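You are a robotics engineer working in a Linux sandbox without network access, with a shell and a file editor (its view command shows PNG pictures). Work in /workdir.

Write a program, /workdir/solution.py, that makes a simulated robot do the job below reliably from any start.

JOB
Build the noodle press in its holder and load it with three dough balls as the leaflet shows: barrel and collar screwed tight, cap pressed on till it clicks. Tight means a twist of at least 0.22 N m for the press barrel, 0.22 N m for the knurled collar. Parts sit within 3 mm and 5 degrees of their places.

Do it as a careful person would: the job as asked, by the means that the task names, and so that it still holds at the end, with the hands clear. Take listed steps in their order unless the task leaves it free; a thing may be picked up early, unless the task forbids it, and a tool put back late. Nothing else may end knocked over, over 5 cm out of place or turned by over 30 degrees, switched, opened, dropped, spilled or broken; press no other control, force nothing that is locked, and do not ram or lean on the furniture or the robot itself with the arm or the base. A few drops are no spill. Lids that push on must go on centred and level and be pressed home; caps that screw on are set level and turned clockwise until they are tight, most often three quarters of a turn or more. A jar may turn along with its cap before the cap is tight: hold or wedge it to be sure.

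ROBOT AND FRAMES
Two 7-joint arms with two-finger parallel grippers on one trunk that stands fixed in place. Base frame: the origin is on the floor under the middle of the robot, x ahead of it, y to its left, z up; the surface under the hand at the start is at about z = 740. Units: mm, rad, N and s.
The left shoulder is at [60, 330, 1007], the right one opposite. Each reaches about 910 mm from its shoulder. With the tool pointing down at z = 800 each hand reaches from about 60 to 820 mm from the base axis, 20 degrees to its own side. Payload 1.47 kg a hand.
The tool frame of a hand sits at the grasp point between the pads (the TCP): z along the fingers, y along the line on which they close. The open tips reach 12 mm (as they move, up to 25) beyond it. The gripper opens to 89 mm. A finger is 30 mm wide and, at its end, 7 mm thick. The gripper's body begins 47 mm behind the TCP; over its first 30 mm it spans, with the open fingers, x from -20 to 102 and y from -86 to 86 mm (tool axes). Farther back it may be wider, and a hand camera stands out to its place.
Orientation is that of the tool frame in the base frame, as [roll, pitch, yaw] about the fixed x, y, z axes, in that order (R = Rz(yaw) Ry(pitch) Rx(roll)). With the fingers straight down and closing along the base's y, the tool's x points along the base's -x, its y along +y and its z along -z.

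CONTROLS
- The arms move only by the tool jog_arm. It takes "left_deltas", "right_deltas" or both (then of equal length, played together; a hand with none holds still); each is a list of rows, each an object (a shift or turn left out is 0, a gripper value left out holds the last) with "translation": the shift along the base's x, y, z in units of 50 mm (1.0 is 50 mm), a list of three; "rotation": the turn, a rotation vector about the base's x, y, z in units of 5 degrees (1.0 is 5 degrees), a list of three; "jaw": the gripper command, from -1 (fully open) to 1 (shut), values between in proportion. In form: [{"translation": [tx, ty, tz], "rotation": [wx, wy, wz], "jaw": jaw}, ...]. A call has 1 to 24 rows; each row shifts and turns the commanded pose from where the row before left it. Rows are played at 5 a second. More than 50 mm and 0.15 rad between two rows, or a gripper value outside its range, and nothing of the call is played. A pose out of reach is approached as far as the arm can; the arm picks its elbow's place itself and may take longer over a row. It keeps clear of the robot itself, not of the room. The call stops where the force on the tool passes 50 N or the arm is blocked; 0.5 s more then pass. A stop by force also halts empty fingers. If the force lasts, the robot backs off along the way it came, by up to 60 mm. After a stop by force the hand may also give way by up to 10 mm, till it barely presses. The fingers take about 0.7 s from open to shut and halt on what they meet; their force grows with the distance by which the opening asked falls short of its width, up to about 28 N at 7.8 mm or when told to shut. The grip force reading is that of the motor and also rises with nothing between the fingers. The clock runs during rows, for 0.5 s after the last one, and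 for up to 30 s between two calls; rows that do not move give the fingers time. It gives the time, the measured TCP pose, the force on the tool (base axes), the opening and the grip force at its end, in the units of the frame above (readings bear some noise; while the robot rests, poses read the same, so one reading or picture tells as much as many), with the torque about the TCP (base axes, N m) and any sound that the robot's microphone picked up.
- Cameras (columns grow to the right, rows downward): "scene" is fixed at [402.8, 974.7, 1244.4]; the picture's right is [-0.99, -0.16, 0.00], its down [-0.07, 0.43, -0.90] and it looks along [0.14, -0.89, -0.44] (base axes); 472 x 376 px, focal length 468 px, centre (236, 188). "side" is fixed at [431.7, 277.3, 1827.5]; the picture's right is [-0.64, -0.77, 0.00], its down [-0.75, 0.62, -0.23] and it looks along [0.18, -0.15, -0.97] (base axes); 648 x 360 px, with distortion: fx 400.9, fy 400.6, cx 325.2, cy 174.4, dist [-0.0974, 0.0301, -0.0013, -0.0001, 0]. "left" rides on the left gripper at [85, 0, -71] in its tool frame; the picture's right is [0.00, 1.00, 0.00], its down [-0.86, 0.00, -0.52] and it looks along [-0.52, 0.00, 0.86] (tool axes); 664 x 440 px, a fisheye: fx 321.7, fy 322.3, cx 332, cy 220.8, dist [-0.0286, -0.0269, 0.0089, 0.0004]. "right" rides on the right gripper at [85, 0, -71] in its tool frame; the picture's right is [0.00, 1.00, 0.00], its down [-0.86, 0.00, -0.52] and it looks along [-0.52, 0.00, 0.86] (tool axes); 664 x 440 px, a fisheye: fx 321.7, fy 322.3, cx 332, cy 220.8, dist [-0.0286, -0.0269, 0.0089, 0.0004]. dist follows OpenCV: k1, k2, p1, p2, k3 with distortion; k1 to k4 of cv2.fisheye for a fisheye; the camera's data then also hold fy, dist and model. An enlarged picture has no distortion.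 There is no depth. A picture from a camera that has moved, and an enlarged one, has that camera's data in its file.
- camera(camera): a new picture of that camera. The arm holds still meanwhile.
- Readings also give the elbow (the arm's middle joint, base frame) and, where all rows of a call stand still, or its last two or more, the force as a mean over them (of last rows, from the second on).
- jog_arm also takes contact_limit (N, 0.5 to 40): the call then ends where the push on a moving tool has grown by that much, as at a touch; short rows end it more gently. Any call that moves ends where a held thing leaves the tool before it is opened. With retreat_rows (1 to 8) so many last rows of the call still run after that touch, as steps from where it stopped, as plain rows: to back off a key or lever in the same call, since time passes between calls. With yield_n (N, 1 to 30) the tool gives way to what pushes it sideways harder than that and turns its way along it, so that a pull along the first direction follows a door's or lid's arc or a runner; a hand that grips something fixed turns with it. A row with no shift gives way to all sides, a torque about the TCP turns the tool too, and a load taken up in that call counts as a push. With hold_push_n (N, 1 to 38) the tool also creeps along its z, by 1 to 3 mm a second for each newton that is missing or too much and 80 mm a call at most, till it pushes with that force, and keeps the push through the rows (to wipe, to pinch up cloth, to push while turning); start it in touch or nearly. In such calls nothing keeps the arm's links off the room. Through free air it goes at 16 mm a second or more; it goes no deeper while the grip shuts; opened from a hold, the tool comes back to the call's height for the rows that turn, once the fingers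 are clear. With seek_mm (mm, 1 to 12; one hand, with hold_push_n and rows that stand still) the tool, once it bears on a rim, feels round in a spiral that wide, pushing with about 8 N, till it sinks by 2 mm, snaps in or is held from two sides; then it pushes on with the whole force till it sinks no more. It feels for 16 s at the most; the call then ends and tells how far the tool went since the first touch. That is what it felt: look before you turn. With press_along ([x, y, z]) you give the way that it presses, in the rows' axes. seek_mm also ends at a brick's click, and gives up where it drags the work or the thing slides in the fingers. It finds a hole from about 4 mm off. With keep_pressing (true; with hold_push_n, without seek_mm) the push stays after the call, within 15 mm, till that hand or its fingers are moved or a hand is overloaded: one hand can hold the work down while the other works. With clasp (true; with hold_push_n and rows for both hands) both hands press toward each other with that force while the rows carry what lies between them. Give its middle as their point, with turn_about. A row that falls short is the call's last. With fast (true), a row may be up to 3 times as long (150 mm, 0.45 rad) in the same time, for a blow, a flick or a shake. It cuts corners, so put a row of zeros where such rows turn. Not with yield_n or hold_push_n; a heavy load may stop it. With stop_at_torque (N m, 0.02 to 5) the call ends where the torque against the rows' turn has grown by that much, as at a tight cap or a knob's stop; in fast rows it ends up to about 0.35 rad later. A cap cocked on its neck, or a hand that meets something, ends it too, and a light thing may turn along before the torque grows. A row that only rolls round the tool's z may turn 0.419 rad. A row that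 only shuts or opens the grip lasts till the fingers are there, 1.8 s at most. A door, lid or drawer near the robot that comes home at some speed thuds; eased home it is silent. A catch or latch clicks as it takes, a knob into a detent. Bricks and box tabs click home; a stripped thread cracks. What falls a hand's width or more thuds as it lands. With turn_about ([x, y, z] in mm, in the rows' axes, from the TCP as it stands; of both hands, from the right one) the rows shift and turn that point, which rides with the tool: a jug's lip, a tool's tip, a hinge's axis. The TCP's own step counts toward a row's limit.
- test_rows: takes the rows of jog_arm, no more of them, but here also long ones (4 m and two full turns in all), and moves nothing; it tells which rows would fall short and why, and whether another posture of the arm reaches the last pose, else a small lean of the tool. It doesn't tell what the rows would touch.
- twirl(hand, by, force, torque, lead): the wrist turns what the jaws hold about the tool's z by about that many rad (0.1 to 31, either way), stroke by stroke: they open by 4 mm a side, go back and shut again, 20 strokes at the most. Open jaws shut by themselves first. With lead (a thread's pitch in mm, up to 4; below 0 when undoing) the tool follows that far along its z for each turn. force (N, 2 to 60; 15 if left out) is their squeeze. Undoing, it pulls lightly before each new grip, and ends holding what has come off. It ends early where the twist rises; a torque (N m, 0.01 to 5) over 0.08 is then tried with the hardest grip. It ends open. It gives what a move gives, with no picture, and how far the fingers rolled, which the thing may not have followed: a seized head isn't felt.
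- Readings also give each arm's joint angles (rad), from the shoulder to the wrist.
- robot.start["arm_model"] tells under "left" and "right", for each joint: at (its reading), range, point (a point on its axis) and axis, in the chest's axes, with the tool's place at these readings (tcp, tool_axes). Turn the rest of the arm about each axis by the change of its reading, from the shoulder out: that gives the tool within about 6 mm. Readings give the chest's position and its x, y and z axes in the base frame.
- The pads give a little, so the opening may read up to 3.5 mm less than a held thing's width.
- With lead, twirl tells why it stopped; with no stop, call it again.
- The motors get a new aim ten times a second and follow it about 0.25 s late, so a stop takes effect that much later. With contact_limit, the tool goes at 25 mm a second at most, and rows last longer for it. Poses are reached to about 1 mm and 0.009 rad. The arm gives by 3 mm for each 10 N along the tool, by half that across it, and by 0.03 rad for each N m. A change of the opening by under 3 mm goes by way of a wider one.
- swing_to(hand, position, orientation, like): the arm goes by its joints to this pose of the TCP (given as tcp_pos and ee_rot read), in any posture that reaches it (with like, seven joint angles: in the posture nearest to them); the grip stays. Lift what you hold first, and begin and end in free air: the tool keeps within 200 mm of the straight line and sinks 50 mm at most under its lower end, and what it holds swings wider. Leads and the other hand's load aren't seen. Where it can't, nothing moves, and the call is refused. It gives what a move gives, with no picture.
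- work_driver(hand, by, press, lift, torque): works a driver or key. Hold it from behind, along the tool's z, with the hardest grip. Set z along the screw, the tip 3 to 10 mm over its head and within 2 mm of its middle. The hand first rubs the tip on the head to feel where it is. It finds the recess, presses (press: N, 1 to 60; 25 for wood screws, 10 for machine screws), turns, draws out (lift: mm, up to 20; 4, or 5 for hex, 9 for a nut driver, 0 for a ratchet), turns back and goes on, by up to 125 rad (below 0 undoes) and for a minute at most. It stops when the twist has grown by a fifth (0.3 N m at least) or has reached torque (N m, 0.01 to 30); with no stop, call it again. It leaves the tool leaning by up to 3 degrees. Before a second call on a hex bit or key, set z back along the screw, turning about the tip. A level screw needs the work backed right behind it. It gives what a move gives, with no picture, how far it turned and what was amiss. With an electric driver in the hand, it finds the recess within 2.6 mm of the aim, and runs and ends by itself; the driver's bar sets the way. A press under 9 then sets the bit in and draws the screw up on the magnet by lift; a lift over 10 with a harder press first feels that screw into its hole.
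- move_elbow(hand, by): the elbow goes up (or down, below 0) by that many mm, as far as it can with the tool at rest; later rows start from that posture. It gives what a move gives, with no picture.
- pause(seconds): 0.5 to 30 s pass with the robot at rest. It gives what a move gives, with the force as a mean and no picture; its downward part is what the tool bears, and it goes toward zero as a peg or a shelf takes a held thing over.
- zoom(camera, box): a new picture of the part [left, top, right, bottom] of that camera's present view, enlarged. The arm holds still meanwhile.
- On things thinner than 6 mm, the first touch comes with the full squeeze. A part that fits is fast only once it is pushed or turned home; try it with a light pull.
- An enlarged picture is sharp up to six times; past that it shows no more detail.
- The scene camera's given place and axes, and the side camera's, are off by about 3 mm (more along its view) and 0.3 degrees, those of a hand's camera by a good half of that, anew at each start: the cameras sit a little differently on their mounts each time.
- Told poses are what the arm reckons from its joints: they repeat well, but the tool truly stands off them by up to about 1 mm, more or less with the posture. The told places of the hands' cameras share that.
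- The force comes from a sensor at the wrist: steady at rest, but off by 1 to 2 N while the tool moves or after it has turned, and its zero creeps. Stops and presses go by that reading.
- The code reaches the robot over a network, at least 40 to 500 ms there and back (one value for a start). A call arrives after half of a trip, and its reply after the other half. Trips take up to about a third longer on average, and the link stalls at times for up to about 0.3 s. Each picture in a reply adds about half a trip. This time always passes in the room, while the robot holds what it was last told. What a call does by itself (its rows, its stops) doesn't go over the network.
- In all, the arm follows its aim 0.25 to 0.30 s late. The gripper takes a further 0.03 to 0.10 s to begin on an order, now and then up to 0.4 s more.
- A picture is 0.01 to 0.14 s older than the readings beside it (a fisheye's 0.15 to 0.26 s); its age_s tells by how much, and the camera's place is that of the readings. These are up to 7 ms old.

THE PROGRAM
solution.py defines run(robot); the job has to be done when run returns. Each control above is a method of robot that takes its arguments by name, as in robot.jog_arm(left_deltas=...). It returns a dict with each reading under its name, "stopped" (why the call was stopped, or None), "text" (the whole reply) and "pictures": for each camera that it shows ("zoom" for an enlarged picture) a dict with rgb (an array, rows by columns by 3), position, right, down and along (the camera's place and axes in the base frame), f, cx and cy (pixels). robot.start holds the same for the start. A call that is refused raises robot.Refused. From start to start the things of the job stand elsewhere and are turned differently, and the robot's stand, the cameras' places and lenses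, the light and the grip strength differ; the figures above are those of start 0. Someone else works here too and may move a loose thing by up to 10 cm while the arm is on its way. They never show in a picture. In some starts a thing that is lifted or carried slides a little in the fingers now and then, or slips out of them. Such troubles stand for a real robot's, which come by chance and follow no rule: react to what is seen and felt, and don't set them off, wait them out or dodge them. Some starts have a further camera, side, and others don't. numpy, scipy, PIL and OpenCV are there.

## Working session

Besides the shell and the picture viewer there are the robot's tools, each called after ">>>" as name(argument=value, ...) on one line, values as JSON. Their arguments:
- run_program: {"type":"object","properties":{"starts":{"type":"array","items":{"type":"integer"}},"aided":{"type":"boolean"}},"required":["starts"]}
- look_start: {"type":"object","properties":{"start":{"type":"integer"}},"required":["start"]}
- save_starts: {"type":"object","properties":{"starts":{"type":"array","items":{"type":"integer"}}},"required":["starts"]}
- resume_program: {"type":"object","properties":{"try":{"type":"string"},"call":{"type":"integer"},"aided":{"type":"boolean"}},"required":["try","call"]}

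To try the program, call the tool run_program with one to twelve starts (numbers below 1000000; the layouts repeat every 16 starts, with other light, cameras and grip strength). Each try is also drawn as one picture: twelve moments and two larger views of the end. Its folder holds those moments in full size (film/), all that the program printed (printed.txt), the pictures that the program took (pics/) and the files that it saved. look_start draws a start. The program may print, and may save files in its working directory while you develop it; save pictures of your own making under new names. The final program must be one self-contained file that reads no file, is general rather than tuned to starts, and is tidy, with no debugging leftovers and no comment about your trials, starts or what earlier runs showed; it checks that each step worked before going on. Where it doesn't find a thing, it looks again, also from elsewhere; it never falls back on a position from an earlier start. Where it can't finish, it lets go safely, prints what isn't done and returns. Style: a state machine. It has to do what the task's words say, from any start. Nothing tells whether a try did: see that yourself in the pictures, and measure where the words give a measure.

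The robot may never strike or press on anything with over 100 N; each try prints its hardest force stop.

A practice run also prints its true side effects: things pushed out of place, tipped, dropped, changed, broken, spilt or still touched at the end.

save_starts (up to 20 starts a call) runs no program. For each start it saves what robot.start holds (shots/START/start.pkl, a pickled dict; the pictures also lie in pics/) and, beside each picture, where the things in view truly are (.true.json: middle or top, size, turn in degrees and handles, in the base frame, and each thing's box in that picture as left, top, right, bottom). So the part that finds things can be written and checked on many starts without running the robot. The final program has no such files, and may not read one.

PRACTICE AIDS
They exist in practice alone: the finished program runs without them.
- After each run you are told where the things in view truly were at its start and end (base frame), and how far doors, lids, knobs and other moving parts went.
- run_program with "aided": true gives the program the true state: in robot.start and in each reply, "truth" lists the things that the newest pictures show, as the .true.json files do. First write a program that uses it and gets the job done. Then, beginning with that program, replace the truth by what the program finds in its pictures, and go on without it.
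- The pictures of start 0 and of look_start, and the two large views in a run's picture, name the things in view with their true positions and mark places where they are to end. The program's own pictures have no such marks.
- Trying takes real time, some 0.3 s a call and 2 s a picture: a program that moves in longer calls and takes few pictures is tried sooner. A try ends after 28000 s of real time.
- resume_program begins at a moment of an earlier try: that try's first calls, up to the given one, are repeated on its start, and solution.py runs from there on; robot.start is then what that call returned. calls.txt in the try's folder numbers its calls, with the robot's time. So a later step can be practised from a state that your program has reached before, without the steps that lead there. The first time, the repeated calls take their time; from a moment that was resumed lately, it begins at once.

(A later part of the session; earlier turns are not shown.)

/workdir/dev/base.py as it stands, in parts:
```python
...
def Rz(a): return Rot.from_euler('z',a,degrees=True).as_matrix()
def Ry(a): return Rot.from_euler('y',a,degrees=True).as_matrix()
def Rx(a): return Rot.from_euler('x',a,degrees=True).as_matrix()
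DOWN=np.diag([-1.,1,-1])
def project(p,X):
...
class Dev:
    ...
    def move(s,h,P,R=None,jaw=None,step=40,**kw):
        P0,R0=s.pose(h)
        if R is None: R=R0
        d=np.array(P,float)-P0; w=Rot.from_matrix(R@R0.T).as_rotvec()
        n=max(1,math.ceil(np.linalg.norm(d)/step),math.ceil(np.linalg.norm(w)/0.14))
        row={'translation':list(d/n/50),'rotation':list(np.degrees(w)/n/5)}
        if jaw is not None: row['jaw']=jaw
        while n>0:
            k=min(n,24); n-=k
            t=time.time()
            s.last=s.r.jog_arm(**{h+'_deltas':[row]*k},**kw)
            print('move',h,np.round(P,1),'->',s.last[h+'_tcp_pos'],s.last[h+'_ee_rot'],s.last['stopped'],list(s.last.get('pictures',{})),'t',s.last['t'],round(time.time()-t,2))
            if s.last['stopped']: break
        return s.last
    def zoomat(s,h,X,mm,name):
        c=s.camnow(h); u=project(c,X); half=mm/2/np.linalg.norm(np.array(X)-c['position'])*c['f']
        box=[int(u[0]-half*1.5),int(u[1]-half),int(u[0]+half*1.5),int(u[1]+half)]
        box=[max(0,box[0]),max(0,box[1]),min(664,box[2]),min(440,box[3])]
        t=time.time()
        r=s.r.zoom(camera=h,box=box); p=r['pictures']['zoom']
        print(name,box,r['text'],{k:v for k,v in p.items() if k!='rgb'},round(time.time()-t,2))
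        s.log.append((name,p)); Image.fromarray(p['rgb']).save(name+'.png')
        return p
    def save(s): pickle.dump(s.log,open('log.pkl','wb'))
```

View /workdir/pics/m1.png

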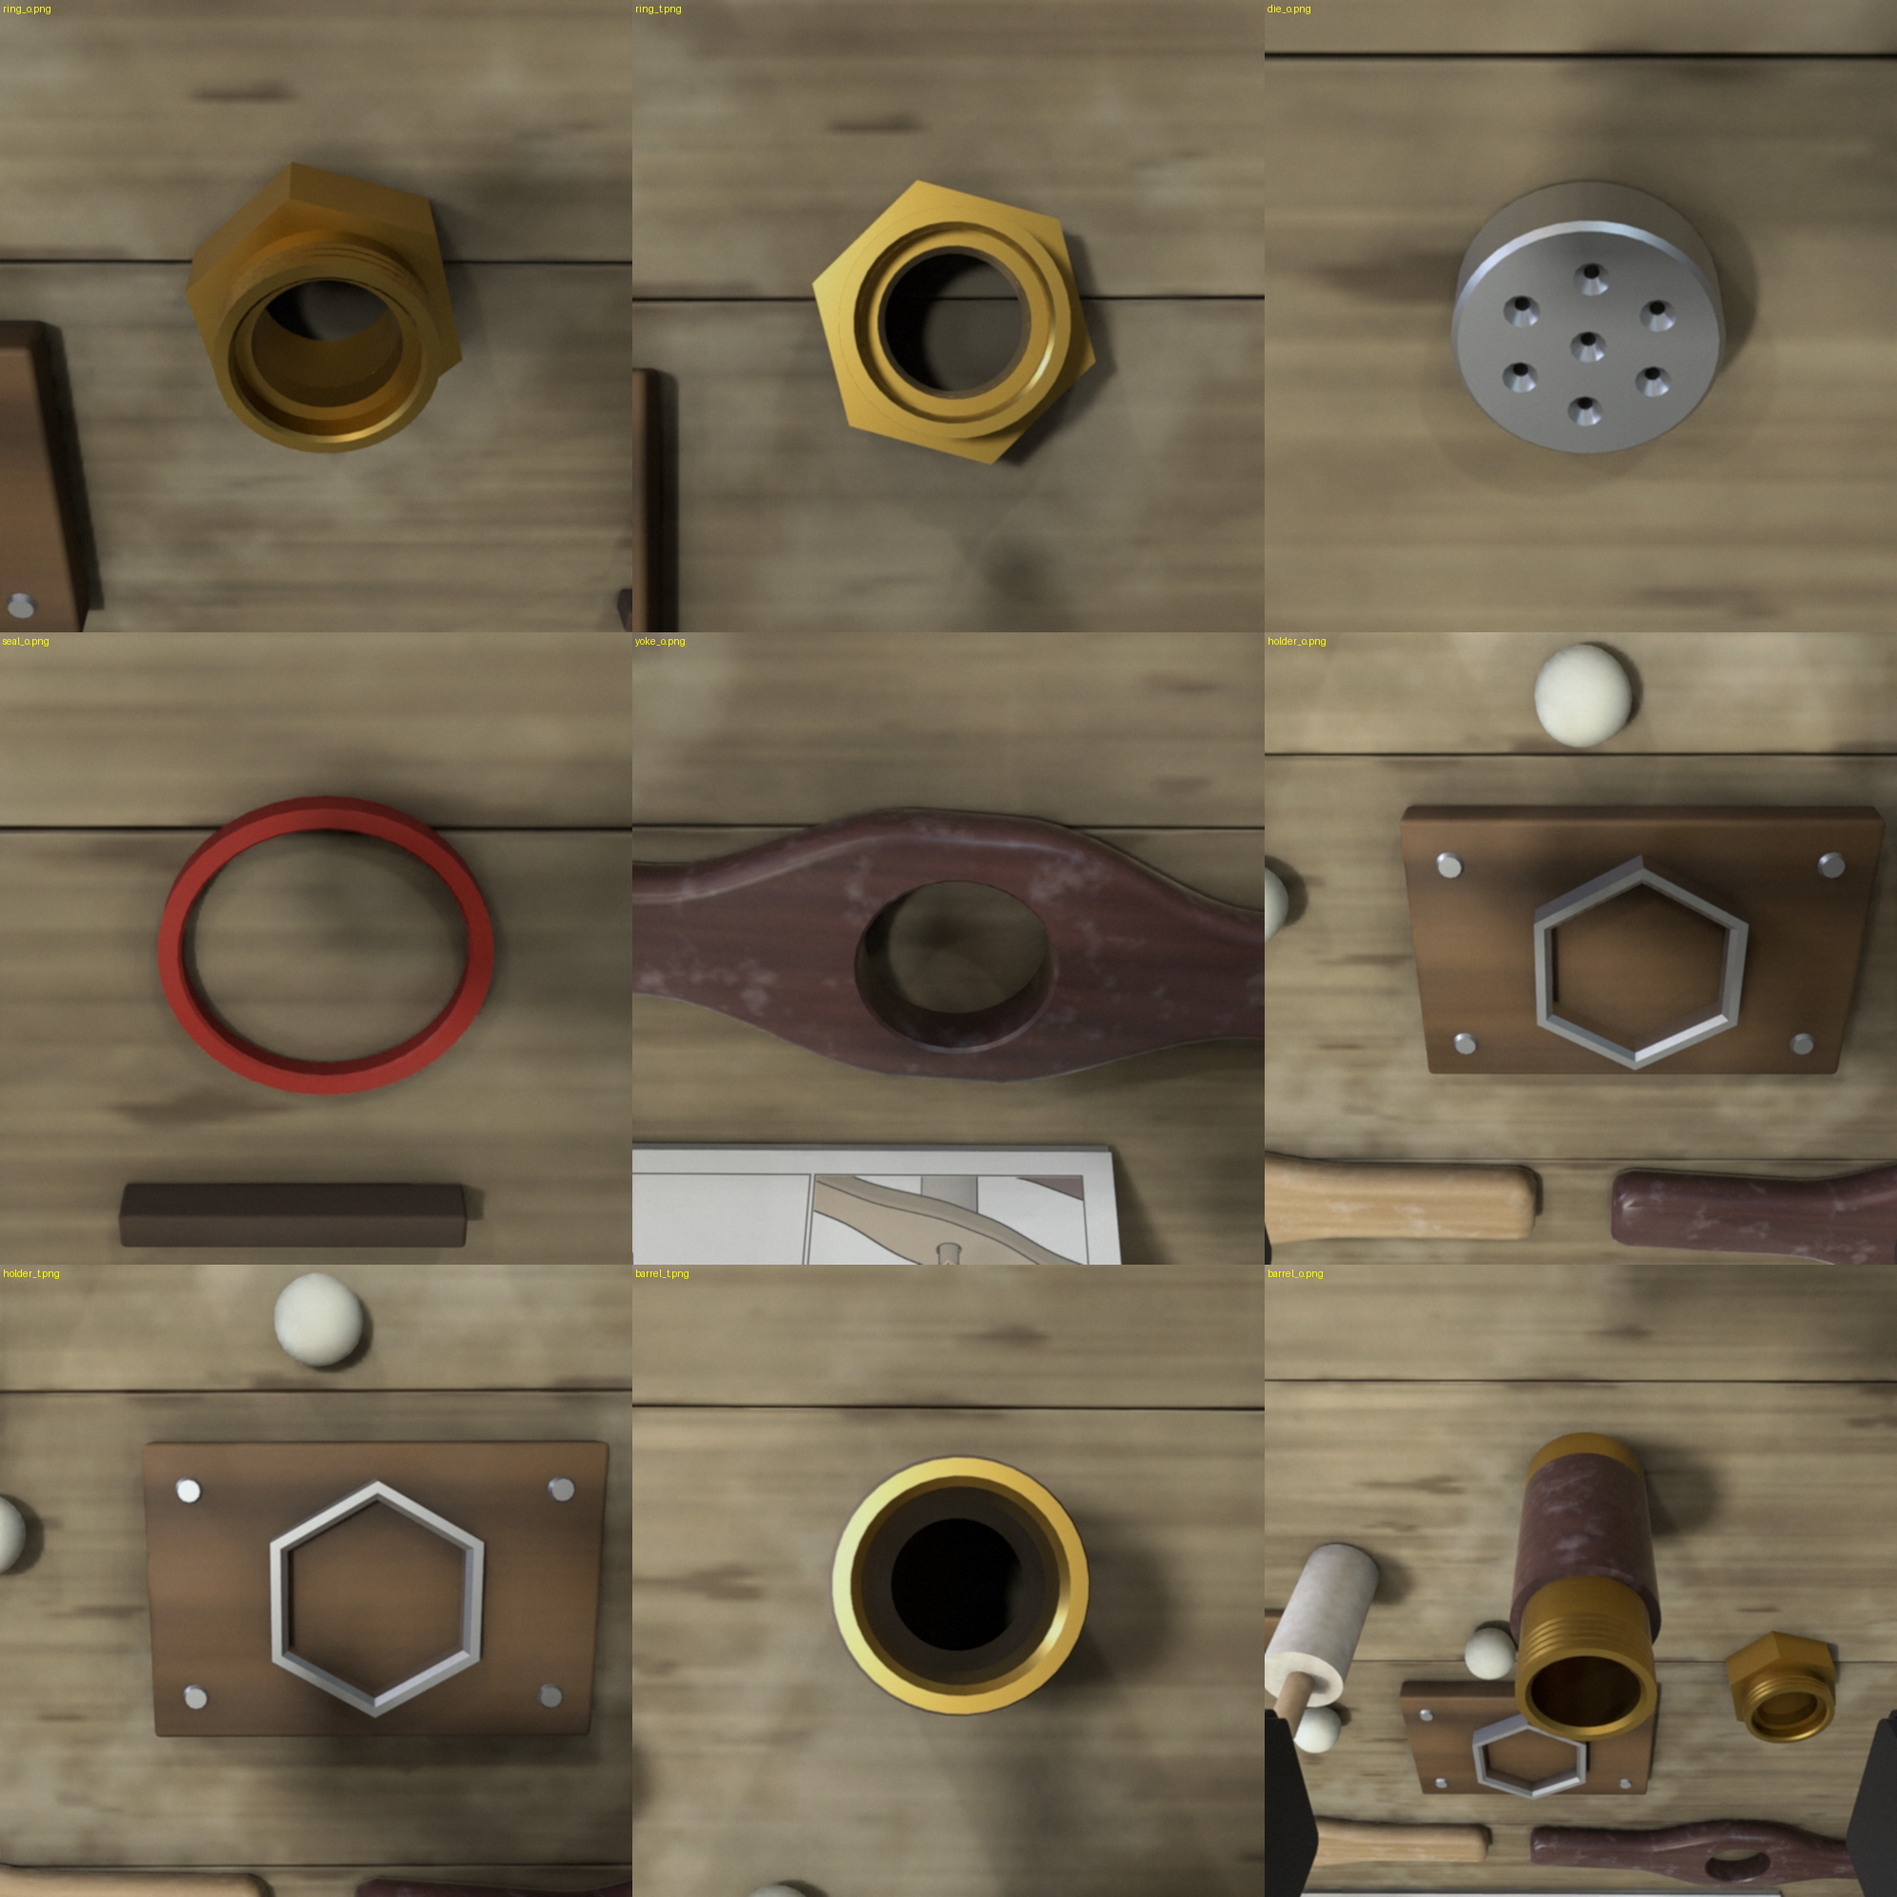

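View /workdir/pics/m2.png

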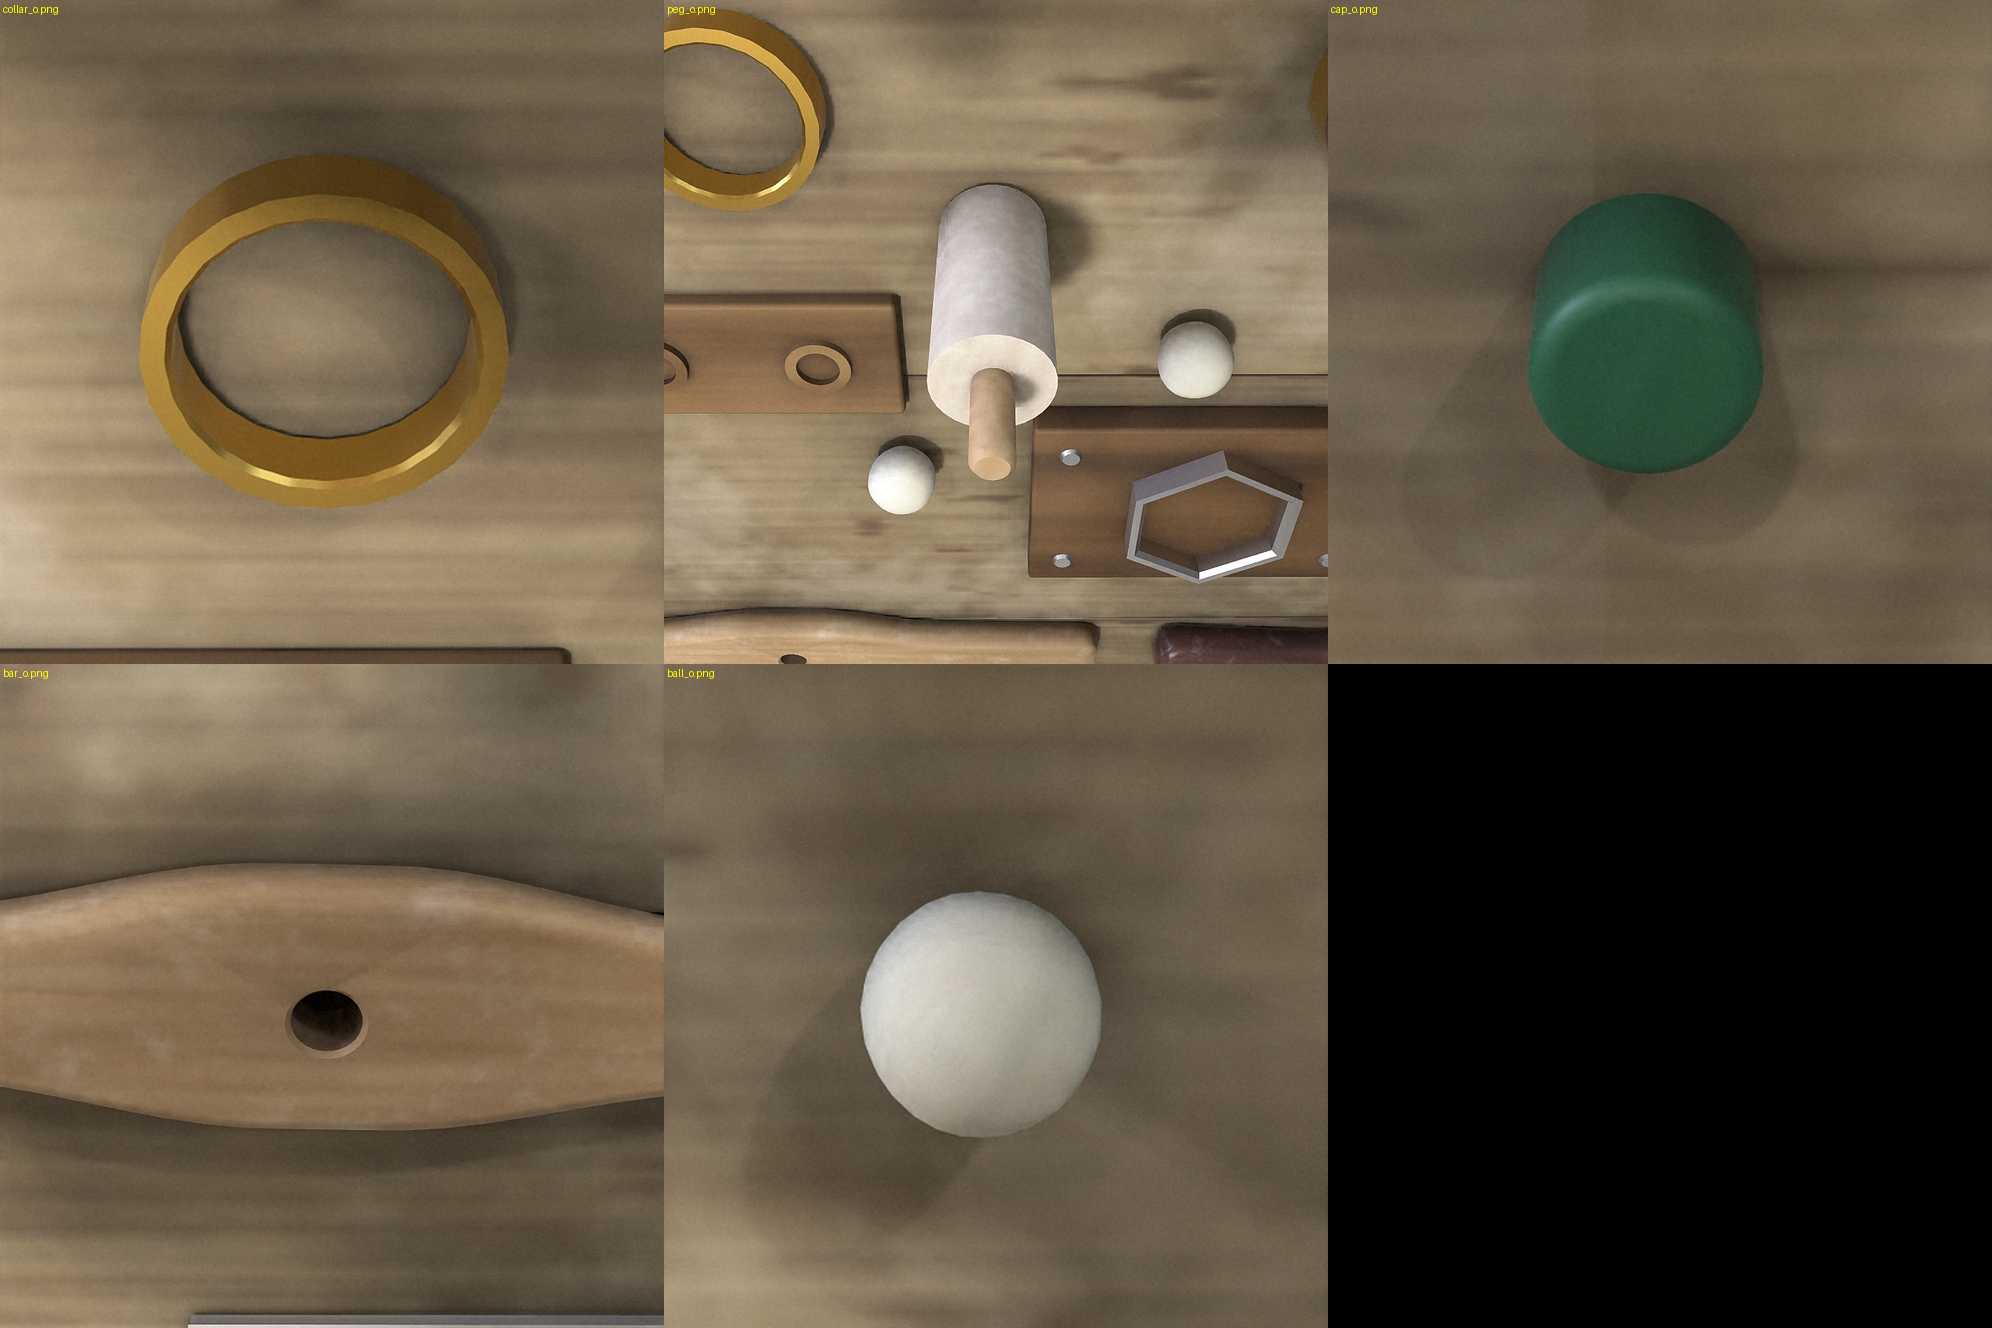

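```bash
cd /workdir && grep -n "^move" runs/004_start1/printed.txt | cut -c1-170 | sed -n 18,32p; grep -n "allow" runs/004_start1/printed.txt; sed -n 2,14p runs/004_start1/printed.txt | cut -c1-300; cat > dev/geo.py <<'EOF'
import numpy as np, cv2, pickle, sys
sys.path.insert(0,'/workdir/dev')
from base import project
def ortho(p,c,z,half,res):
    n=int(2*half/res)
    g=(np.arange(n)-(n-1)/2)*res
    X=np.stack([np.broadcast_to(c[0]-g[:,None],(n,n)),np.broadcast_to(c[1]-g[None,:],(n,n)),np.full((n,n),z)],-1)
    u=project(p,X).astype(np.float32)-0.5
    return cv2.remap(p['rgb'],u[...,0],u[...,1],cv2.INTER_LINEAR)
def hit(p,uv,z):
    d=p['along']+p['right']*(uv[0]-p['cx'])/p['f']+p['down']*(uv[1]-p['cy'])/p['f']
    return p['position']+d*(z-p['position'][2])/d[2]
EOF
python3 - <<'EOF'
import sys; sys.path.insert(0,'/workdir/dev')
from geo import *
L=dict(pickle.load(open('/workdir/runs/004_start1/log.pkl','rb')))
s=1992/1932
def H(n,u,v,z):
    return hit(L[n],((u*s)%664,(v*s)%664),z)
np.set_printoptions(precision=1,suppress=True)
for n in L: print(n,L[n]['position'],np.round(L[n]['along'],3).tolist(),L[n]['f'],L[n]['cx'],L[n]['cy'])
for z in (750,754,758,762,766):
    print(z,'plate',H('holder_t',147,1472,z),H('holder_o',1428,838,z),'|',H('holder_t',601,1766,z),H('holder_o',1870,1092,z))
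    print(z,'hex',H('holder_t',384,1508,z),H('holder_o',1672,888,z),'|',H('holder_t',382,1749,z),H('holder_o',1665,1089,z))
EOF
```

```text
44:move left [532.5   3.  960. ] -> [533.2, 4.3, 961.3] [-3.14, 0.002, -3.14] None [] t 31.4 0.79
45:move left [532.5   3.  924.5] -> [532.6, 2.7, 924.0] [-3.138, 0.001, 3.14] None [] t 32.4 0.43
47:move left [532.6   2.7 960. ] -> [532.2, 2.7, 959.8] [-3.138, 0.001, 3.14] None [] t 33.7 0.51
48:move left [628.3   3.  960. ] -> [586.4, 2.8, 960.2] [-3.138, -0.304, 3.136] None [] t 34.9 0.6
49:move left [628.3   3.  941. ] -> [587.6, 2.6, 960.1] [3.138, -0.309, 3.14] None [] t 36.6 0.82
51:move left [587.6   2.6 960.1] -> [587.6, 2.6, 960.1] [3.138, -0.309, 3.14] None [] t 37.9 0.53
52:move left [445.4  52.  976. ] -> [444.8, 52.9, 975.5] [-3.14, -0.541, 3.136] None [] t 39.7 0.77
53:move left [445.4  52.  976. ] -> [445.4, 51.8, 976.0] [-3.14, -0.543, -3.138] None [] t 40.5 0.36
55:move left [445.4  51.8 976. ] -> [445.3, 51.7, 976.1] [-3.14, -0.543, -3.138] None [] t 41.8 0.47
56:move left [321.   52.  966.6] -> [321.0, 51.4, 966.1] [-3.14, 0.175, -3.14] None [] t 43.7 0.8
57:move left [321.   52.  966.6] -> [321.2, 51.1, 966.3] [-3.14, 0.173, -3.14] None [] t 44.5 0.34
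59:move left [ 350  300 1050] -> [350.5, 300.7, 1050.7] [3.135, 0.0, 3.138] None [] t 47.8 1.24
60:move right [ 349.6 -299.9 1049.9] -> [349.6, -299.9, 1049.9] [-3.141, 0.0, 3.14] None [] t 48.7 0.44
61:move right [ 365.4 -149.9  960. ] -> [365.6, -149.7, 960.0] [-3.138, -0.002, -3.141] None [] t 50.4 0.72
62:move right [ 365.4 -149.9  898.8] -> [365.6, -149.9, 899.1] [3.14, 0.002, -3.141] None [] t 51.4 0.45
20:right joints allow a turn about the tool's z of: [6.283, -1.571]
move right [ 350 -300 1050] -> [349.9, -300.1, 1049.9] [3.14, 0.002, 3.14] None [] t 2.1 0.96
t: 2.1
left_tcp_pos: [422.2, 190.0, 1079.9]
left_ee_rot: [-3.142, -0.002, -3.14]
left_contact_force: [0.2, -0.1, 0.1]
left_moment: [0.02, 0.03, 0.0]
left_opening: 88.7
left_gripper_force: 0.1
left_joint angles: [0.67, -0.316, -0.251, 2.026, -0.079, 1.422, -2.698]
left_elbow: [35.1, 367.1, 1301.1]
right_tcp_pos: [349.9, -300.1, 1049.9]
right_ee_rot: [3.14, 0.002, 3.14]
right_contact_force: [0.0, -0.2, 0.0]
ring_o [421.  163.8 945.5] [0.517, -0.003, -0.856] 1025.0 328.2 333.0
ring_t [ 535.4  164.4 1007.2] [-0.002, -0.003, -1.0] 1187.1 329.7 336.9
die_o [281.7 281.1 935.7] [0.517, 0.004, -0.856] 1594.6 334.7 335.8
seal_o [436.8 292.  929.9] [0.512, -0.005, -0.859] 1353.6 334.3 322.2
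yoke_o [618.2 167.6 937.2] [0.514, -0.001, -0.858] 909.5 331.8 332.9
holder_o [447.2   3.1 994.3] [0.517, -0.003, -0.856] 886.8 330.3 334.2
holder_t [ 528.     2.3 1052.8] [0.231, 0.003, -0.973] 976.5 335.3 356.3
barrel_t [ 409.    51.7 1080.3] [-0.001, -0.002, -1.0] 1226.3 331.8 331.0
barrel_o [ 225.2   52.9 1021.2] [0.655, -0.0, -0.755] 751.8 330.3 332.5
collar_o [ 280.7 -150.   969.7] [0.518, 0.002, -0.856] 1606.7 337.2 338.3
peg_o [288.8 -72.1 990.4] [0.66, 0.007, -0.751] 894.7 336.8 339.0
cap_o [ 477.3 -316.5  937.6] [0.511, 0.0, -0.86] 1910.3 331.8 334.0
bar_o [ 601.1 -172.5  935.8] [0.515, 0.001, -0.857] 1165.7 339.9 329.0
ball_o [ 487.1 -234.8  941.8] [0.514, -0.004, -0.858] 1930.2 341.3 334.0
750 plate [547.1 -52.8 750. ] [548.7 -52.7 750. ] | [646.4  97.  750. ] [647.3  97.1 750. ]
750 hex [558.7  22.1 750. ] [565.5  22.1 750. ] | [640.   22.4 750. ] [646.1  22.6 750. ]
754 plate [546.9 -52.1 754. ] [547.1 -51.8 754. ] | [644.8  95.8 754. ] [644.   95.6 754. ]
754 hex [558.3  21.9 754. ] [563.5  21.8 754. ] | [638.5  22.1 754. ] [642.8  22.3 754. ]
758 plate [546.6 -51.3 758. ] [545.4 -50.9 758. ] | [643.3  94.5 758. ] [640.8  94.  758. ]
758 hex [557.9  21.6 758. ] [561.6  21.5 758. ] | [637.   21.9 758. ] [639.6  22.  758. ]
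762 plate [546.4 -50.6 762. ] [543.7 -50.  762. ] | [641.7  93.2 762. ] [637.5  92.5 762. ]
762 hex [557.5  21.4 762. ] [559.7  21.2 762. ] | [635.5  21.6 762. ] [636.3  21.7 762. ]
766 plate [546.1 -49.9 766. ] [542.1 -49.1 766. ] | [640.2  92.  766. ] [634.2  90.9 766. ]
766 hex [557.1  21.1 766. ] [557.7  20.9 766. ] | [634.1  21.3 766. ] [633.1  21.4 766. ]
```

```bash
cd /workdir && sed -i "s/            print('move',h/            if VERB: print('move',h/; s/        print(name,box/        if VERB: print(name,box/; s/^DOWN=/VERB=False\nDOWN=/" dev/base.py && cat dev/base.py > solution.py; cat >> solution.py <<'EOF'
def run(robot):
    d=Dev(robot)
    out=open('out.txt','w')
    def P(*a): print(*a,file=out,flush=True)
    def jog(h,t=(0,0,0),w=(0,0,0),n=1,**kw):
        d.last=robot.jog_arm(**{h+'_deltas':[{'translation':[a/50/n for a in t],'rotation':[a/5/n for a in w]}]*n},**kw)
        r=d.last; P(t,w,r['t'],r[h+'_tcp_pos'],r[h+'_ee_rot'],r[h+'_contact_force'],r[h+'_opening'],r['stopped'])
    d.move('right',[350,-300,1050])
    d.move('left',[300,200,850],DOWN); P(d.last['left_tcp_pos'],d.last['left_ee_rot'])
    for t in [(0,0,0),(0,0,0),(.3,0,0),(.3,0,0),(.3,0,0),(.3,0,0),(-.3,0,0),(-.3,0,0),(-.3,0,0),(-.3,0,0),(0,.5,0),(0,.5,0),(0,-.5,0),(0,-.5,0),(0,0,-5),(0,0,-5),(0,0,-5),(0,0,-20),(0,0,20),(0,0,-20),(0,0,35)]:
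        jog('left',t)
    for jaw in (-1,-0.6,-0.3,0,0.4,1):
        d.move('left',[300,200,775],DOWN,jaw=jaw); d.last=robot.pause(seconds=1)
        jog('left',(0,0,-30),n=15,contact_limit=3)
    P(d.last['text'])
    d.move('left',[300,200,1000],DOWN,jaw=-1)
    r=robot.test_rows(left_deltas=[{'translation':[(740-300)/50,130/50,-200/50]}]+[{'translation':[0.2,0,0]}]*6)
    P({k:v for k,v in r.items()})
    r=robot.test_rows(left_deltas=[{'translation':[(600-300)/50,-180/50,-100/50]}]+[{'rotation':[0,0,-4]}]*6)
    P({k:v for k,v in r.items()})
    # look at the right hand with the left camera
    R=Rz(-90+0)@Ry(-59)@DOWN
    d.move('right',[400,-150,950],DOWN)
    R=Rx(-90+31)@Rz(-90)@DOWN
    try:
        d.last=robot.swing_to(hand='left',position=[400,250,1100],orientation=list(Rot.from_matrix(R).as_euler('xyz')))
    except robot.Refused as e: P('refused',e)
    P(d.last['left_tcp_pos'],d.last['left_joint angles'])
    d.zoomat('left',[400,-150,1080],300,'hand_a')
    d.move('right',[400,-150,950],Rz(-90)@DOWN)
    d.zoomat('left',[400,-150,1080],300,'hand_b')
    d.move('right',[400,-150,950],Rz(-90)@DOWN,jaw=0.2);d.last=robot.pause(seconds=1)
    d.zoomat('left',[400,-150,1080],300,'hand_c')
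    P(d.last['right_tcp_pos'],d.last['right_opening'],d.last['right_joint angles'])
    d.save()
EOF
```

```text
(no output)
```

>>> run_program(starts=[1], aided=true)

```text
start 1: the program ran to its end; ended at 70 s after 52 calls; force stops 0; side effects: none; picture: runs/005_start1/film.png
truly, at the start (base frame, mm): six-sided die ring middle [535.0, 164.0, 757.0], turned -76.0 degrees; seven-hole die middle [395.0, 282.0, 747.0], turned -122.0 degrees; rubber seal middle [551.0, 291.0, 742.0], turned 99.0 degrees; dark handle yoke middle [731.0, 168.0, 749.0], turned -95.0 degrees; stiff dough ball middle [508.0, 2.0, 754.0], turned 19.0 degrees; stiff dough ball middle [574.0, -108.0, 754.0], turned -49.0 degrees; stiff dough ball middle [600.0, -236.0, 754.0], turned 168.0 degrees; plunger peg middle [460.0, -71.0, 792.0], turned -15.0 degrees; pale plunger bar middle [715.0, -173.0, 748.0], turned -91.0 degrees; press barrel middle [409.0, 52.0, 803.0], turned -15.0 degrees; knurled collar middle [415.0, -150.0, 747.0], turned 91.0 degrees; plunger cap middle [590.0, -316.0, 750.0], turned 12.0 degrees
truly, at the end (base frame, mm): six-sided die ring middle [535.0, 164.0, 757.0], turned -76.0 degrees; seven-hole die middle [395.0, 282.0, 747.0], turned -122.0 degrees; rubber seal middle [551.0, 291.0, 742.0], turned 99.0 degrees; dark handle yoke middle [731.0, 168.0, 749.0], turned -95.0 degrees; stiff dough ball middle [508.0, 2.0, 754.0], turned 19.0 degrees; stiff dough ball middle [574.0, -108.0, 754.0], turned -49.0 degrees; stiff dough ball middle [600.0, -236.0, 754.0], turned 168.0 degrees; plunger peg middle [460.0, -71.0, 792.0], turned -15.0 degrees; pale plunger bar middle [715.0, -173.0, 748.0], turned -91.0 degrees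; press barrel middle [409.0, 52.0, 803.0], turned -15.0 degrees; knurled collar middle [415.0, -150.0, 747.0], turned 91.0 degrees; plunger cap middle [590.0, -316.0, 750.0], turned 12.0 degrees; purple lined steaming tray middle [580.0, -495.0, 765.0], turned -96.0 degrees
```

```bash
cd /workdir/runs/005_start1; cut -c1-900 out.txt | grep -v "^right\|^chest"; python3 - <<'EOF'
import sys; sys.path.insert(0,'/workdir/dev')
from geo import *
L=dict(pickle.load(open('log.pkl','rb')))
ims=[]
for n in L:
    p=L[n]; im=p['rgb'].copy()
    print(p['position'],p['along'],p['f'])
    for a in range(-120,121,20):
        for z in range(-20,300,20):
            u=project(p,[400+a,-150,950+z]); cv2.circle(im,(int(u[0]),int(u[1])),2 if a%100==0 and z%100==0 else 1,(255,0,0),-1)
    ims.append(im)
cv2.imwrite('/workdir/pics/m1.png',np.hstack(ims)[...,::-1])
EOF
```

```text
[299.6, 199.8, 850.2] [3.14, -0.002, 3.141]
(0, 0, 0) (0, 0, 0) 4.9 [300.0, 200.2, 850.4] [-3.142, -0.002, -3.14] [0.0, 0.3, 0.0] 88.7 None
(0, 0, 0) (0, 0, 0) 5.7 [299.9, 200.2, 850.3] [-3.142, -0.002, -3.14] [0.1, 0.2, 0.0] 88.7 None
(0.3, 0, 0) (0, 0, 0) 6.6 [299.9, 200.2, 850.4] [-3.142, -0.002, -3.14] [0.1, 0.2, 0.0] 88.7 None
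(0.3, 0, 0) (0, 0, 0) 7.5 [299.9, 200.2, 850.3] [-3.142, -0.002, -3.14] [0.0, 0.2, 0.0] 88.7 None
(0.3, 0, 0) (0, 0, 0) 8.3 [300.5, 199.4, 850.7] [-3.142, -0.002, -3.14] [0.1, 0.2, 0.1] 88.7 None
(0.3, 0, 0) (0, 0, 0) 9.2 [301.4, 200.2, 850.6] [-3.142, -0.002, -3.14] [0.0, 0.0, 0.2] 88.7 None
(-0.3, 0, 0) (0, 0, 0) 10.1 [301.3, 200.1, 850.5] [-3.142, -0.002, -3.14] [0.0, 0.0, 0.2] 88.7 None
(-0.3, 0, 0) (0, 0, 0) 10.9 [300.4, 199.3, 850.4] [-3.142, -0.002, -3.14] [0.0, 0.3, 0.0] 88.7 None
(-0.3, 0, 0) (0, 0, 0) 11.8 [300.4, 199.3, 850.5] [-3.142, -0.002, -3.14] [0.0, 0.3, 0.2] 88.7 None
(-0.3, 0, 0) (0, 0, 0) 12.6 [299.7, 200.2, 850.5] [-3.142, -0.002, -3.14] [0.0, 0.2, 0.1] 88.7 None
(0, 0.5, 0) (0, 0, 0) 13.5 [299.9, 200.1, 850.6] [-3.142, -0.002, -3.14] [0.0, 0.3, 0.2] 88.7 None
(0, 0.5, 0) (0, 0, 0) 14.3 [299.8, 200.1, 850.5] [-3.142, -0.002, -3.14] [0.0, 0.3, 0.1] 88.7 None
(0, -0.5, 0) (0, 0, 0) 15.2 [299.8, 200.1, 850.6] [-3.142, -0.002, -3.14] [0.1, 0.3, 0.0] 88.7 None
(0, -0.5, 0) (0, 0, 0) 16.0 [299.8, 200.1, 850.6] [-3.142, -0.002, -3.14] [0.0, 0.3, 0.1] 88.7 None
(0, 0, -5) (0, 0, 0) 16.9 [299.9, 200.0, 845.2] [3.14, -0.002, -3.14] [0.0, 0.3, 0.0] 88.7 None
(0, 0, -5) (0, 0, 0) 17.7 [300.1, 199.6, 840.2] [-3.142, -0.002, -3.14] [-0.1, 0.4, 0.5] 88.7 None
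(0, 0, -5) (0, 0, 0) 18.6 [299.9, 200.1, 835.1] [3.14, -0.002, -3.14] [0.1, 0.2, -0.3] 88.7 None
(0, 0, -20) (0, 0, 0) 19.5 [299.6, 200.5, 815.0] [3.14, -0.002, 3.141] [0.4, 0.2, 0.0] 88.7 None
(0, 0, 20) (0, 0, 0) 20.3 [299.2, 200.5, 835.2] [-3.142, 0.0, 3.141] [0.0, 0.4, -0.4] 88.7 None
(0, 0, -20) (0, 0, 0) 21.2 [299.8, 200.4, 814.8] [3.14, -0.003, -3.14] [-0.3, 0.2, 0.1] 88.7 None
(0, 0, 35) (0, 0, 0) 22.0 [299.5, 200.4, 850.6] [-3.141, 0.002, -3.141] [0.0, 0.3, 0.2] 88.7 None
(0, 0, -30) (0, 0, 0) 28.2 [300.3, 199.9, 751.8] [-3.141, -0.002, -3.14] [-0.1, 0.2, 0.3] 88.7 stopped in row 13 (left hand): the force on the tool changed by as much as was asked; the commanded pose now lies on the row's line, as far along as the tool got
(0, 0, -30) (0, 0, 0) 33.9 [300.2, 199.7, 758.1] [3.14, -0.002, 3.141] [-0.6, 0.6, 2.3] 71.1 stopped in row 11 (left hand): the force on the tool changed by as much as was asked; the commanded pose now lies on the row's line, as far along as the tool got
(0, 0, -30) (0, 0, 0) 38.8 [300.0, 199.9, 761.4] [-3.141, 0.002, -3.142] [0.2, -0.4, 1.0] 57.1 stopped in row 9 (left hand): the force on the tool changed by as much as was asked; the commanded pose now lies on the row's line, as far along as the tool got
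(0, 0, -30) (0, 0, 0) 44.0 [300.0, 199.9, 763.3] [-3.141, 0.002, -3.142] [0.3, 0.0, 0.7] 44.5 stopped in row 8 (left hand): the force on the tool changed by as much as was asked; the commanded pose now lies on the row's line, as far along as the tool got
(0, 0, -30) (0, 0, 0) 48.6 [299.7, 200.3, 764.9] [-3.141, 0.0, -3.142] [0.0, 0.2, 1.1] 26.5 stopped in row 7 (left hand): the force on the tool changed by as much as was asked; the commanded pose now lies on the row's line, as far along as the tool got
(0, 0, -30) (0, 0, 0) 53.7 [300.2, 200.1, 764.2] [3.14, 0.0, -3.142] [0.0, 0.1, 0.4] 0.0 stopped in row 7 (left hand): the force on the tool changed by as much as was asked; the commanded pose now lies on the row's line, as far along as the tool got
t: 53.7
left_tcp_pos: [300.2, 200.1, 764.2]
left_ee_rot: [3.14, 0.0, -3.142]
left_contact_force: [0.0, 0.1, 0.4]
left_moment: [-0.03, 0.0, 0.0]
left_opening: 0.0
left_gripper_force: 21.4
left_joint angles: [0.707, -0.164, -0.243, 2.943, -0.113, 0.361, -2.567]
left_elbow: [70.2, 338.1, 1304.1]
left joints allow a turn about the tool's z of: [0.524, -6.109]
stopped in row 7 (left hand): the force on the tool changed by as much as was asked; the commanded pose now lies on the row's line, as far along as the tool got
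{'stopped': None, 'text': 'left hand would fall short: row 6, 7 (row 6: joint 7 at its end (1 is at the shoulder); short by 7.0 mm and 0.0 rad; no clear posture reaches the last pose from here; it does with the tool turned by [0.0, -0.262, 0.0] rad about the base axes)', 'left hand would fall short': 'row 6, 7 (row 6: joint 7 at its end (1 is at the shoulder); short by 7.0 mm and 0.0 rad; no clear posture reaches the last pose from here; it does with the tool turned by [0.0, -0.262, 0.0] rad about the base axes)', 'truth': [{'name': 'six-sided die ring', 'centre': [535.0, 164.0, 757.0], 'size': [56.0, 65.0, 35.0], 'yaw': -76.0, 'tilt': 0, 'foot_top_z': [740.0, 775.0]}, {'name': 'seven-hole die', 'centre': [395.0, 282.0, 747.0], 'size': [39.0, 39.0, 14.0], 'yaw': -122.0, 'tilt': 0, 'foot_top_z': [740.0, 754.0]}, {'name': 'rubber seal', 'centre': [551.0, 291.0, 742.0], 'size': [57.0, 57.0,
{'stopped': None, 'text': 'left hand would fall short: row 5, 6, 7 (row 5: joint 7 at its end (1 is at the shoulder); short by 0.0 mm and 0.349 rad; another posture of the arm reaches the last pose)', 'left hand would fall short': 'row 5, 6, 7 (row 5: joint 7 at its end (1 is at the shoulder); short by 0.0 mm and 0.349 rad; another posture of the arm reaches the last pose)', 'truth': [{'name': 'six-sided die ring', 'centre': [535.0, 164.0, 757.0], 'size': [56.0, 65.0, 35.0], 'yaw': -76.0, 'tilt': 0, 'foot_top_z': [740.0, 775.0]}, {'name': 'seven-hole die', 'centre': [395.0, 282.0, 747.0], 'size': [39.0, 39.0, 14.0], 'yaw': -122.0, 'tilt': 0, 'foot_top_z': [740.0, 754.0]}, {'name': 'rubber seal', 'centre': [551.0, 291.0, 742.0], 'size': [57.0, 57.0, 5.0], 'yaw': 99.0, 'tilt': 0, 'foot_top_z': [740.0, 745.0]}, {'name': 'dark handle yoke', 'centre': [731.0, 168.0, 749.0], 'size': [310.0, 72
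[400.1, 250.1, 1100.1] [-0.407, -0.356, 0.012, 2.265, 0.927, 1.712, 1.072]
[400.0, -150.4, 949.8] 35.7 [0.44, -0.265, 0.044, 2.367, 0.014, 1.04, -1.094]
[ 400.3  354.6 1063.5] [-1.6e-03 -1.0e+00  3.0e-04] 657.0
[ 400.3  354.5 1063.4] [-0.0022 -1.      0.    ] 657.0
[ 400.3  354.5 1063.4] [-0.0021 -1.      0.    ] 657.0
```

View /workdir/pics/m1.png

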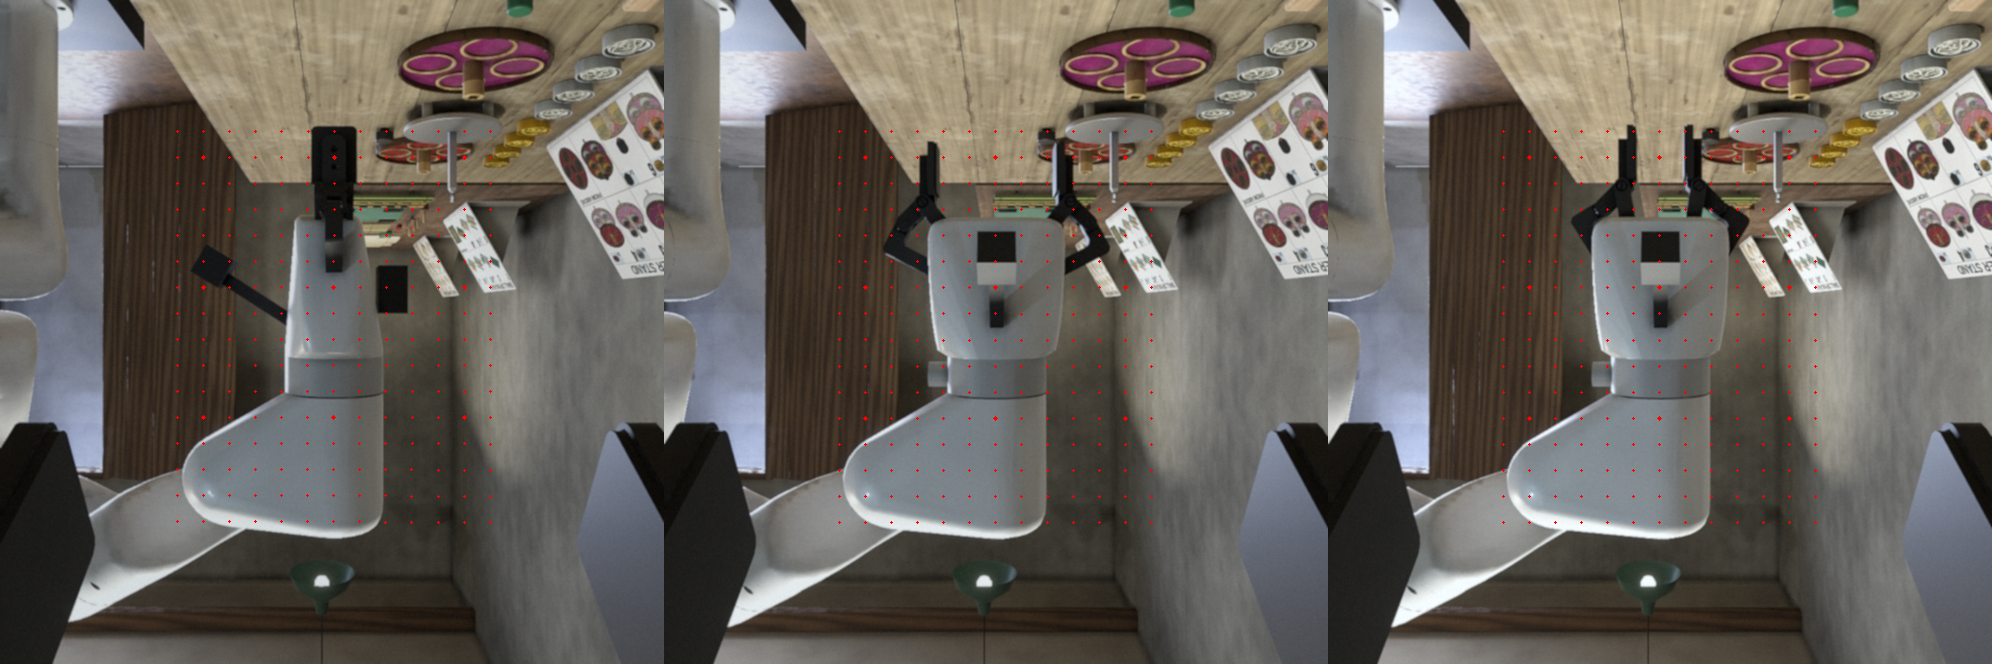

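```bash
cd /workdir && cat dev/base.py > solution.py; cat >> solution.py <<'EOF'
def run(robot):
    d=Dev(robot)
    out=open('out.txt','w')
    def P(*a): print(*a,file=out,flush=True)
    L=[]
    cmd=np.zeros(3)
    def jog(h,t=(0,0,0),w=(0,0,0),n=1,**kw):
        d.last=robot.jog_arm(**{h+'_deltas':[{'translation':[a/50/n for a in t],'rotation':[a/5/n for a in w]}]*n},**kw)
        cmd[:]+=t
        r=robot.zoom(camera='left',box=[277,166,387,276])
        L.append((cmd.copy(),d.last['left_tcp_pos'],d.last['left_ee_rot'],d.last['left_joint angles'],r['pictures']['zoom']))
        if len(L)==1: P({k:v for k,v in r.items() if k not in('pictures','truth')})
    d.move('right',[350,-300,1050])
    d.move('left',[366,282,865],DOWN)
    for t in [(0,0,0),(0,0,0)]+[(.3,0,0)]*6+[(-.3,0,0)]*6+[(0,.3,0)]*6+[(0,-.3,0)]*6+[(0,0,20),(0,0,-20),(20,0,0),(-20,0,0),(0,20,0),(0,-20,0),(0,-20,0),(0,20,0),(0,0,-20),(0,0,20)]:
        jog('left',t)
    r=robot.camera(camera='left'); P({k:v for k,v in r.items() if k not in('pictures','truth')})
    pickle.dump(L,open('log.pkl','wb'))
EOF
```

```text
(no output)
```

>>> run_program(starts=[1], aided=true)

```text
start 1: the program ran to its end; ended at 43 s after 75 calls; force stops 0; side effects: none; picture: runs/006_start1/film.png
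truly, at the start (base frame, mm): six-sided die ring middle [535.0, 164.0, 757.0], turned -76.0 degrees; seven-hole die middle [395.0, 282.0, 747.0], turned -122.0 degrees; rubber seal middle [551.0, 291.0, 742.0], turned 99.0 degrees; dark handle yoke middle [731.0, 168.0, 749.0], turned -95.0 degrees; stiff dough ball middle [508.0, 2.0, 754.0], turned 19.0 degrees; stiff dough ball middle [574.0, -108.0, 754.0], turned -49.0 degrees; stiff dough ball middle [600.0, -236.0, 754.0], turned 168.0 degrees; plunger peg middle [460.0, -71.0, 792.0], turned -15.0 degrees; pale plunger bar middle [715.0, -173.0, 748.0], turned -91.0 degrees; press barrel middle [409.0, 52.0, 803.0], turned -15.0 degrees; knurled collar middle [415.0, -150.0, 747.0], turned 91.0 degrees; plunger cap middle [590.0, -316.0, 750.0], turned 12.0 degrees
truly, at the end (base frame, mm): six-sided die ring middle [535.0, 164.0, 757.0], turned -76.0 degrees; seven-hole die middle [395.0, 282.0, 747.0], turned -122.0 degrees; rubber seal middle [551.0, 291.0, 742.0], turned 99.0 degrees; dark handle yoke middle [731.0, 168.0, 749.0], turned -95.0 degrees; stiff dough ball middle [508.0, 2.0, 754.0], turned 19.0 degrees; stiff dough ball middle [574.0, -108.0, 754.0], turned -49.0 degrees; stiff dough ball middle [600.0, -236.0, 754.0], turned 168.0 degrees; plunger peg middle [460.0, -71.0, 792.0], turned -15.0 degrees; pale plunger bar middle [715.0, -173.0, 748.0], turned -91.0 degrees; press barrel middle [409.0, 52.0, 803.0], turned -15.0 degrees; knurled collar middle [415.0, -150.0, 747.0], turned 91.0 degrees; plunger cap middle [590.0, -316.0, 750.0], turned 12.0 degrees; purple lined steaming tray middle [580.0, -495.0, 765.0], turned -96.0 degrees
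```

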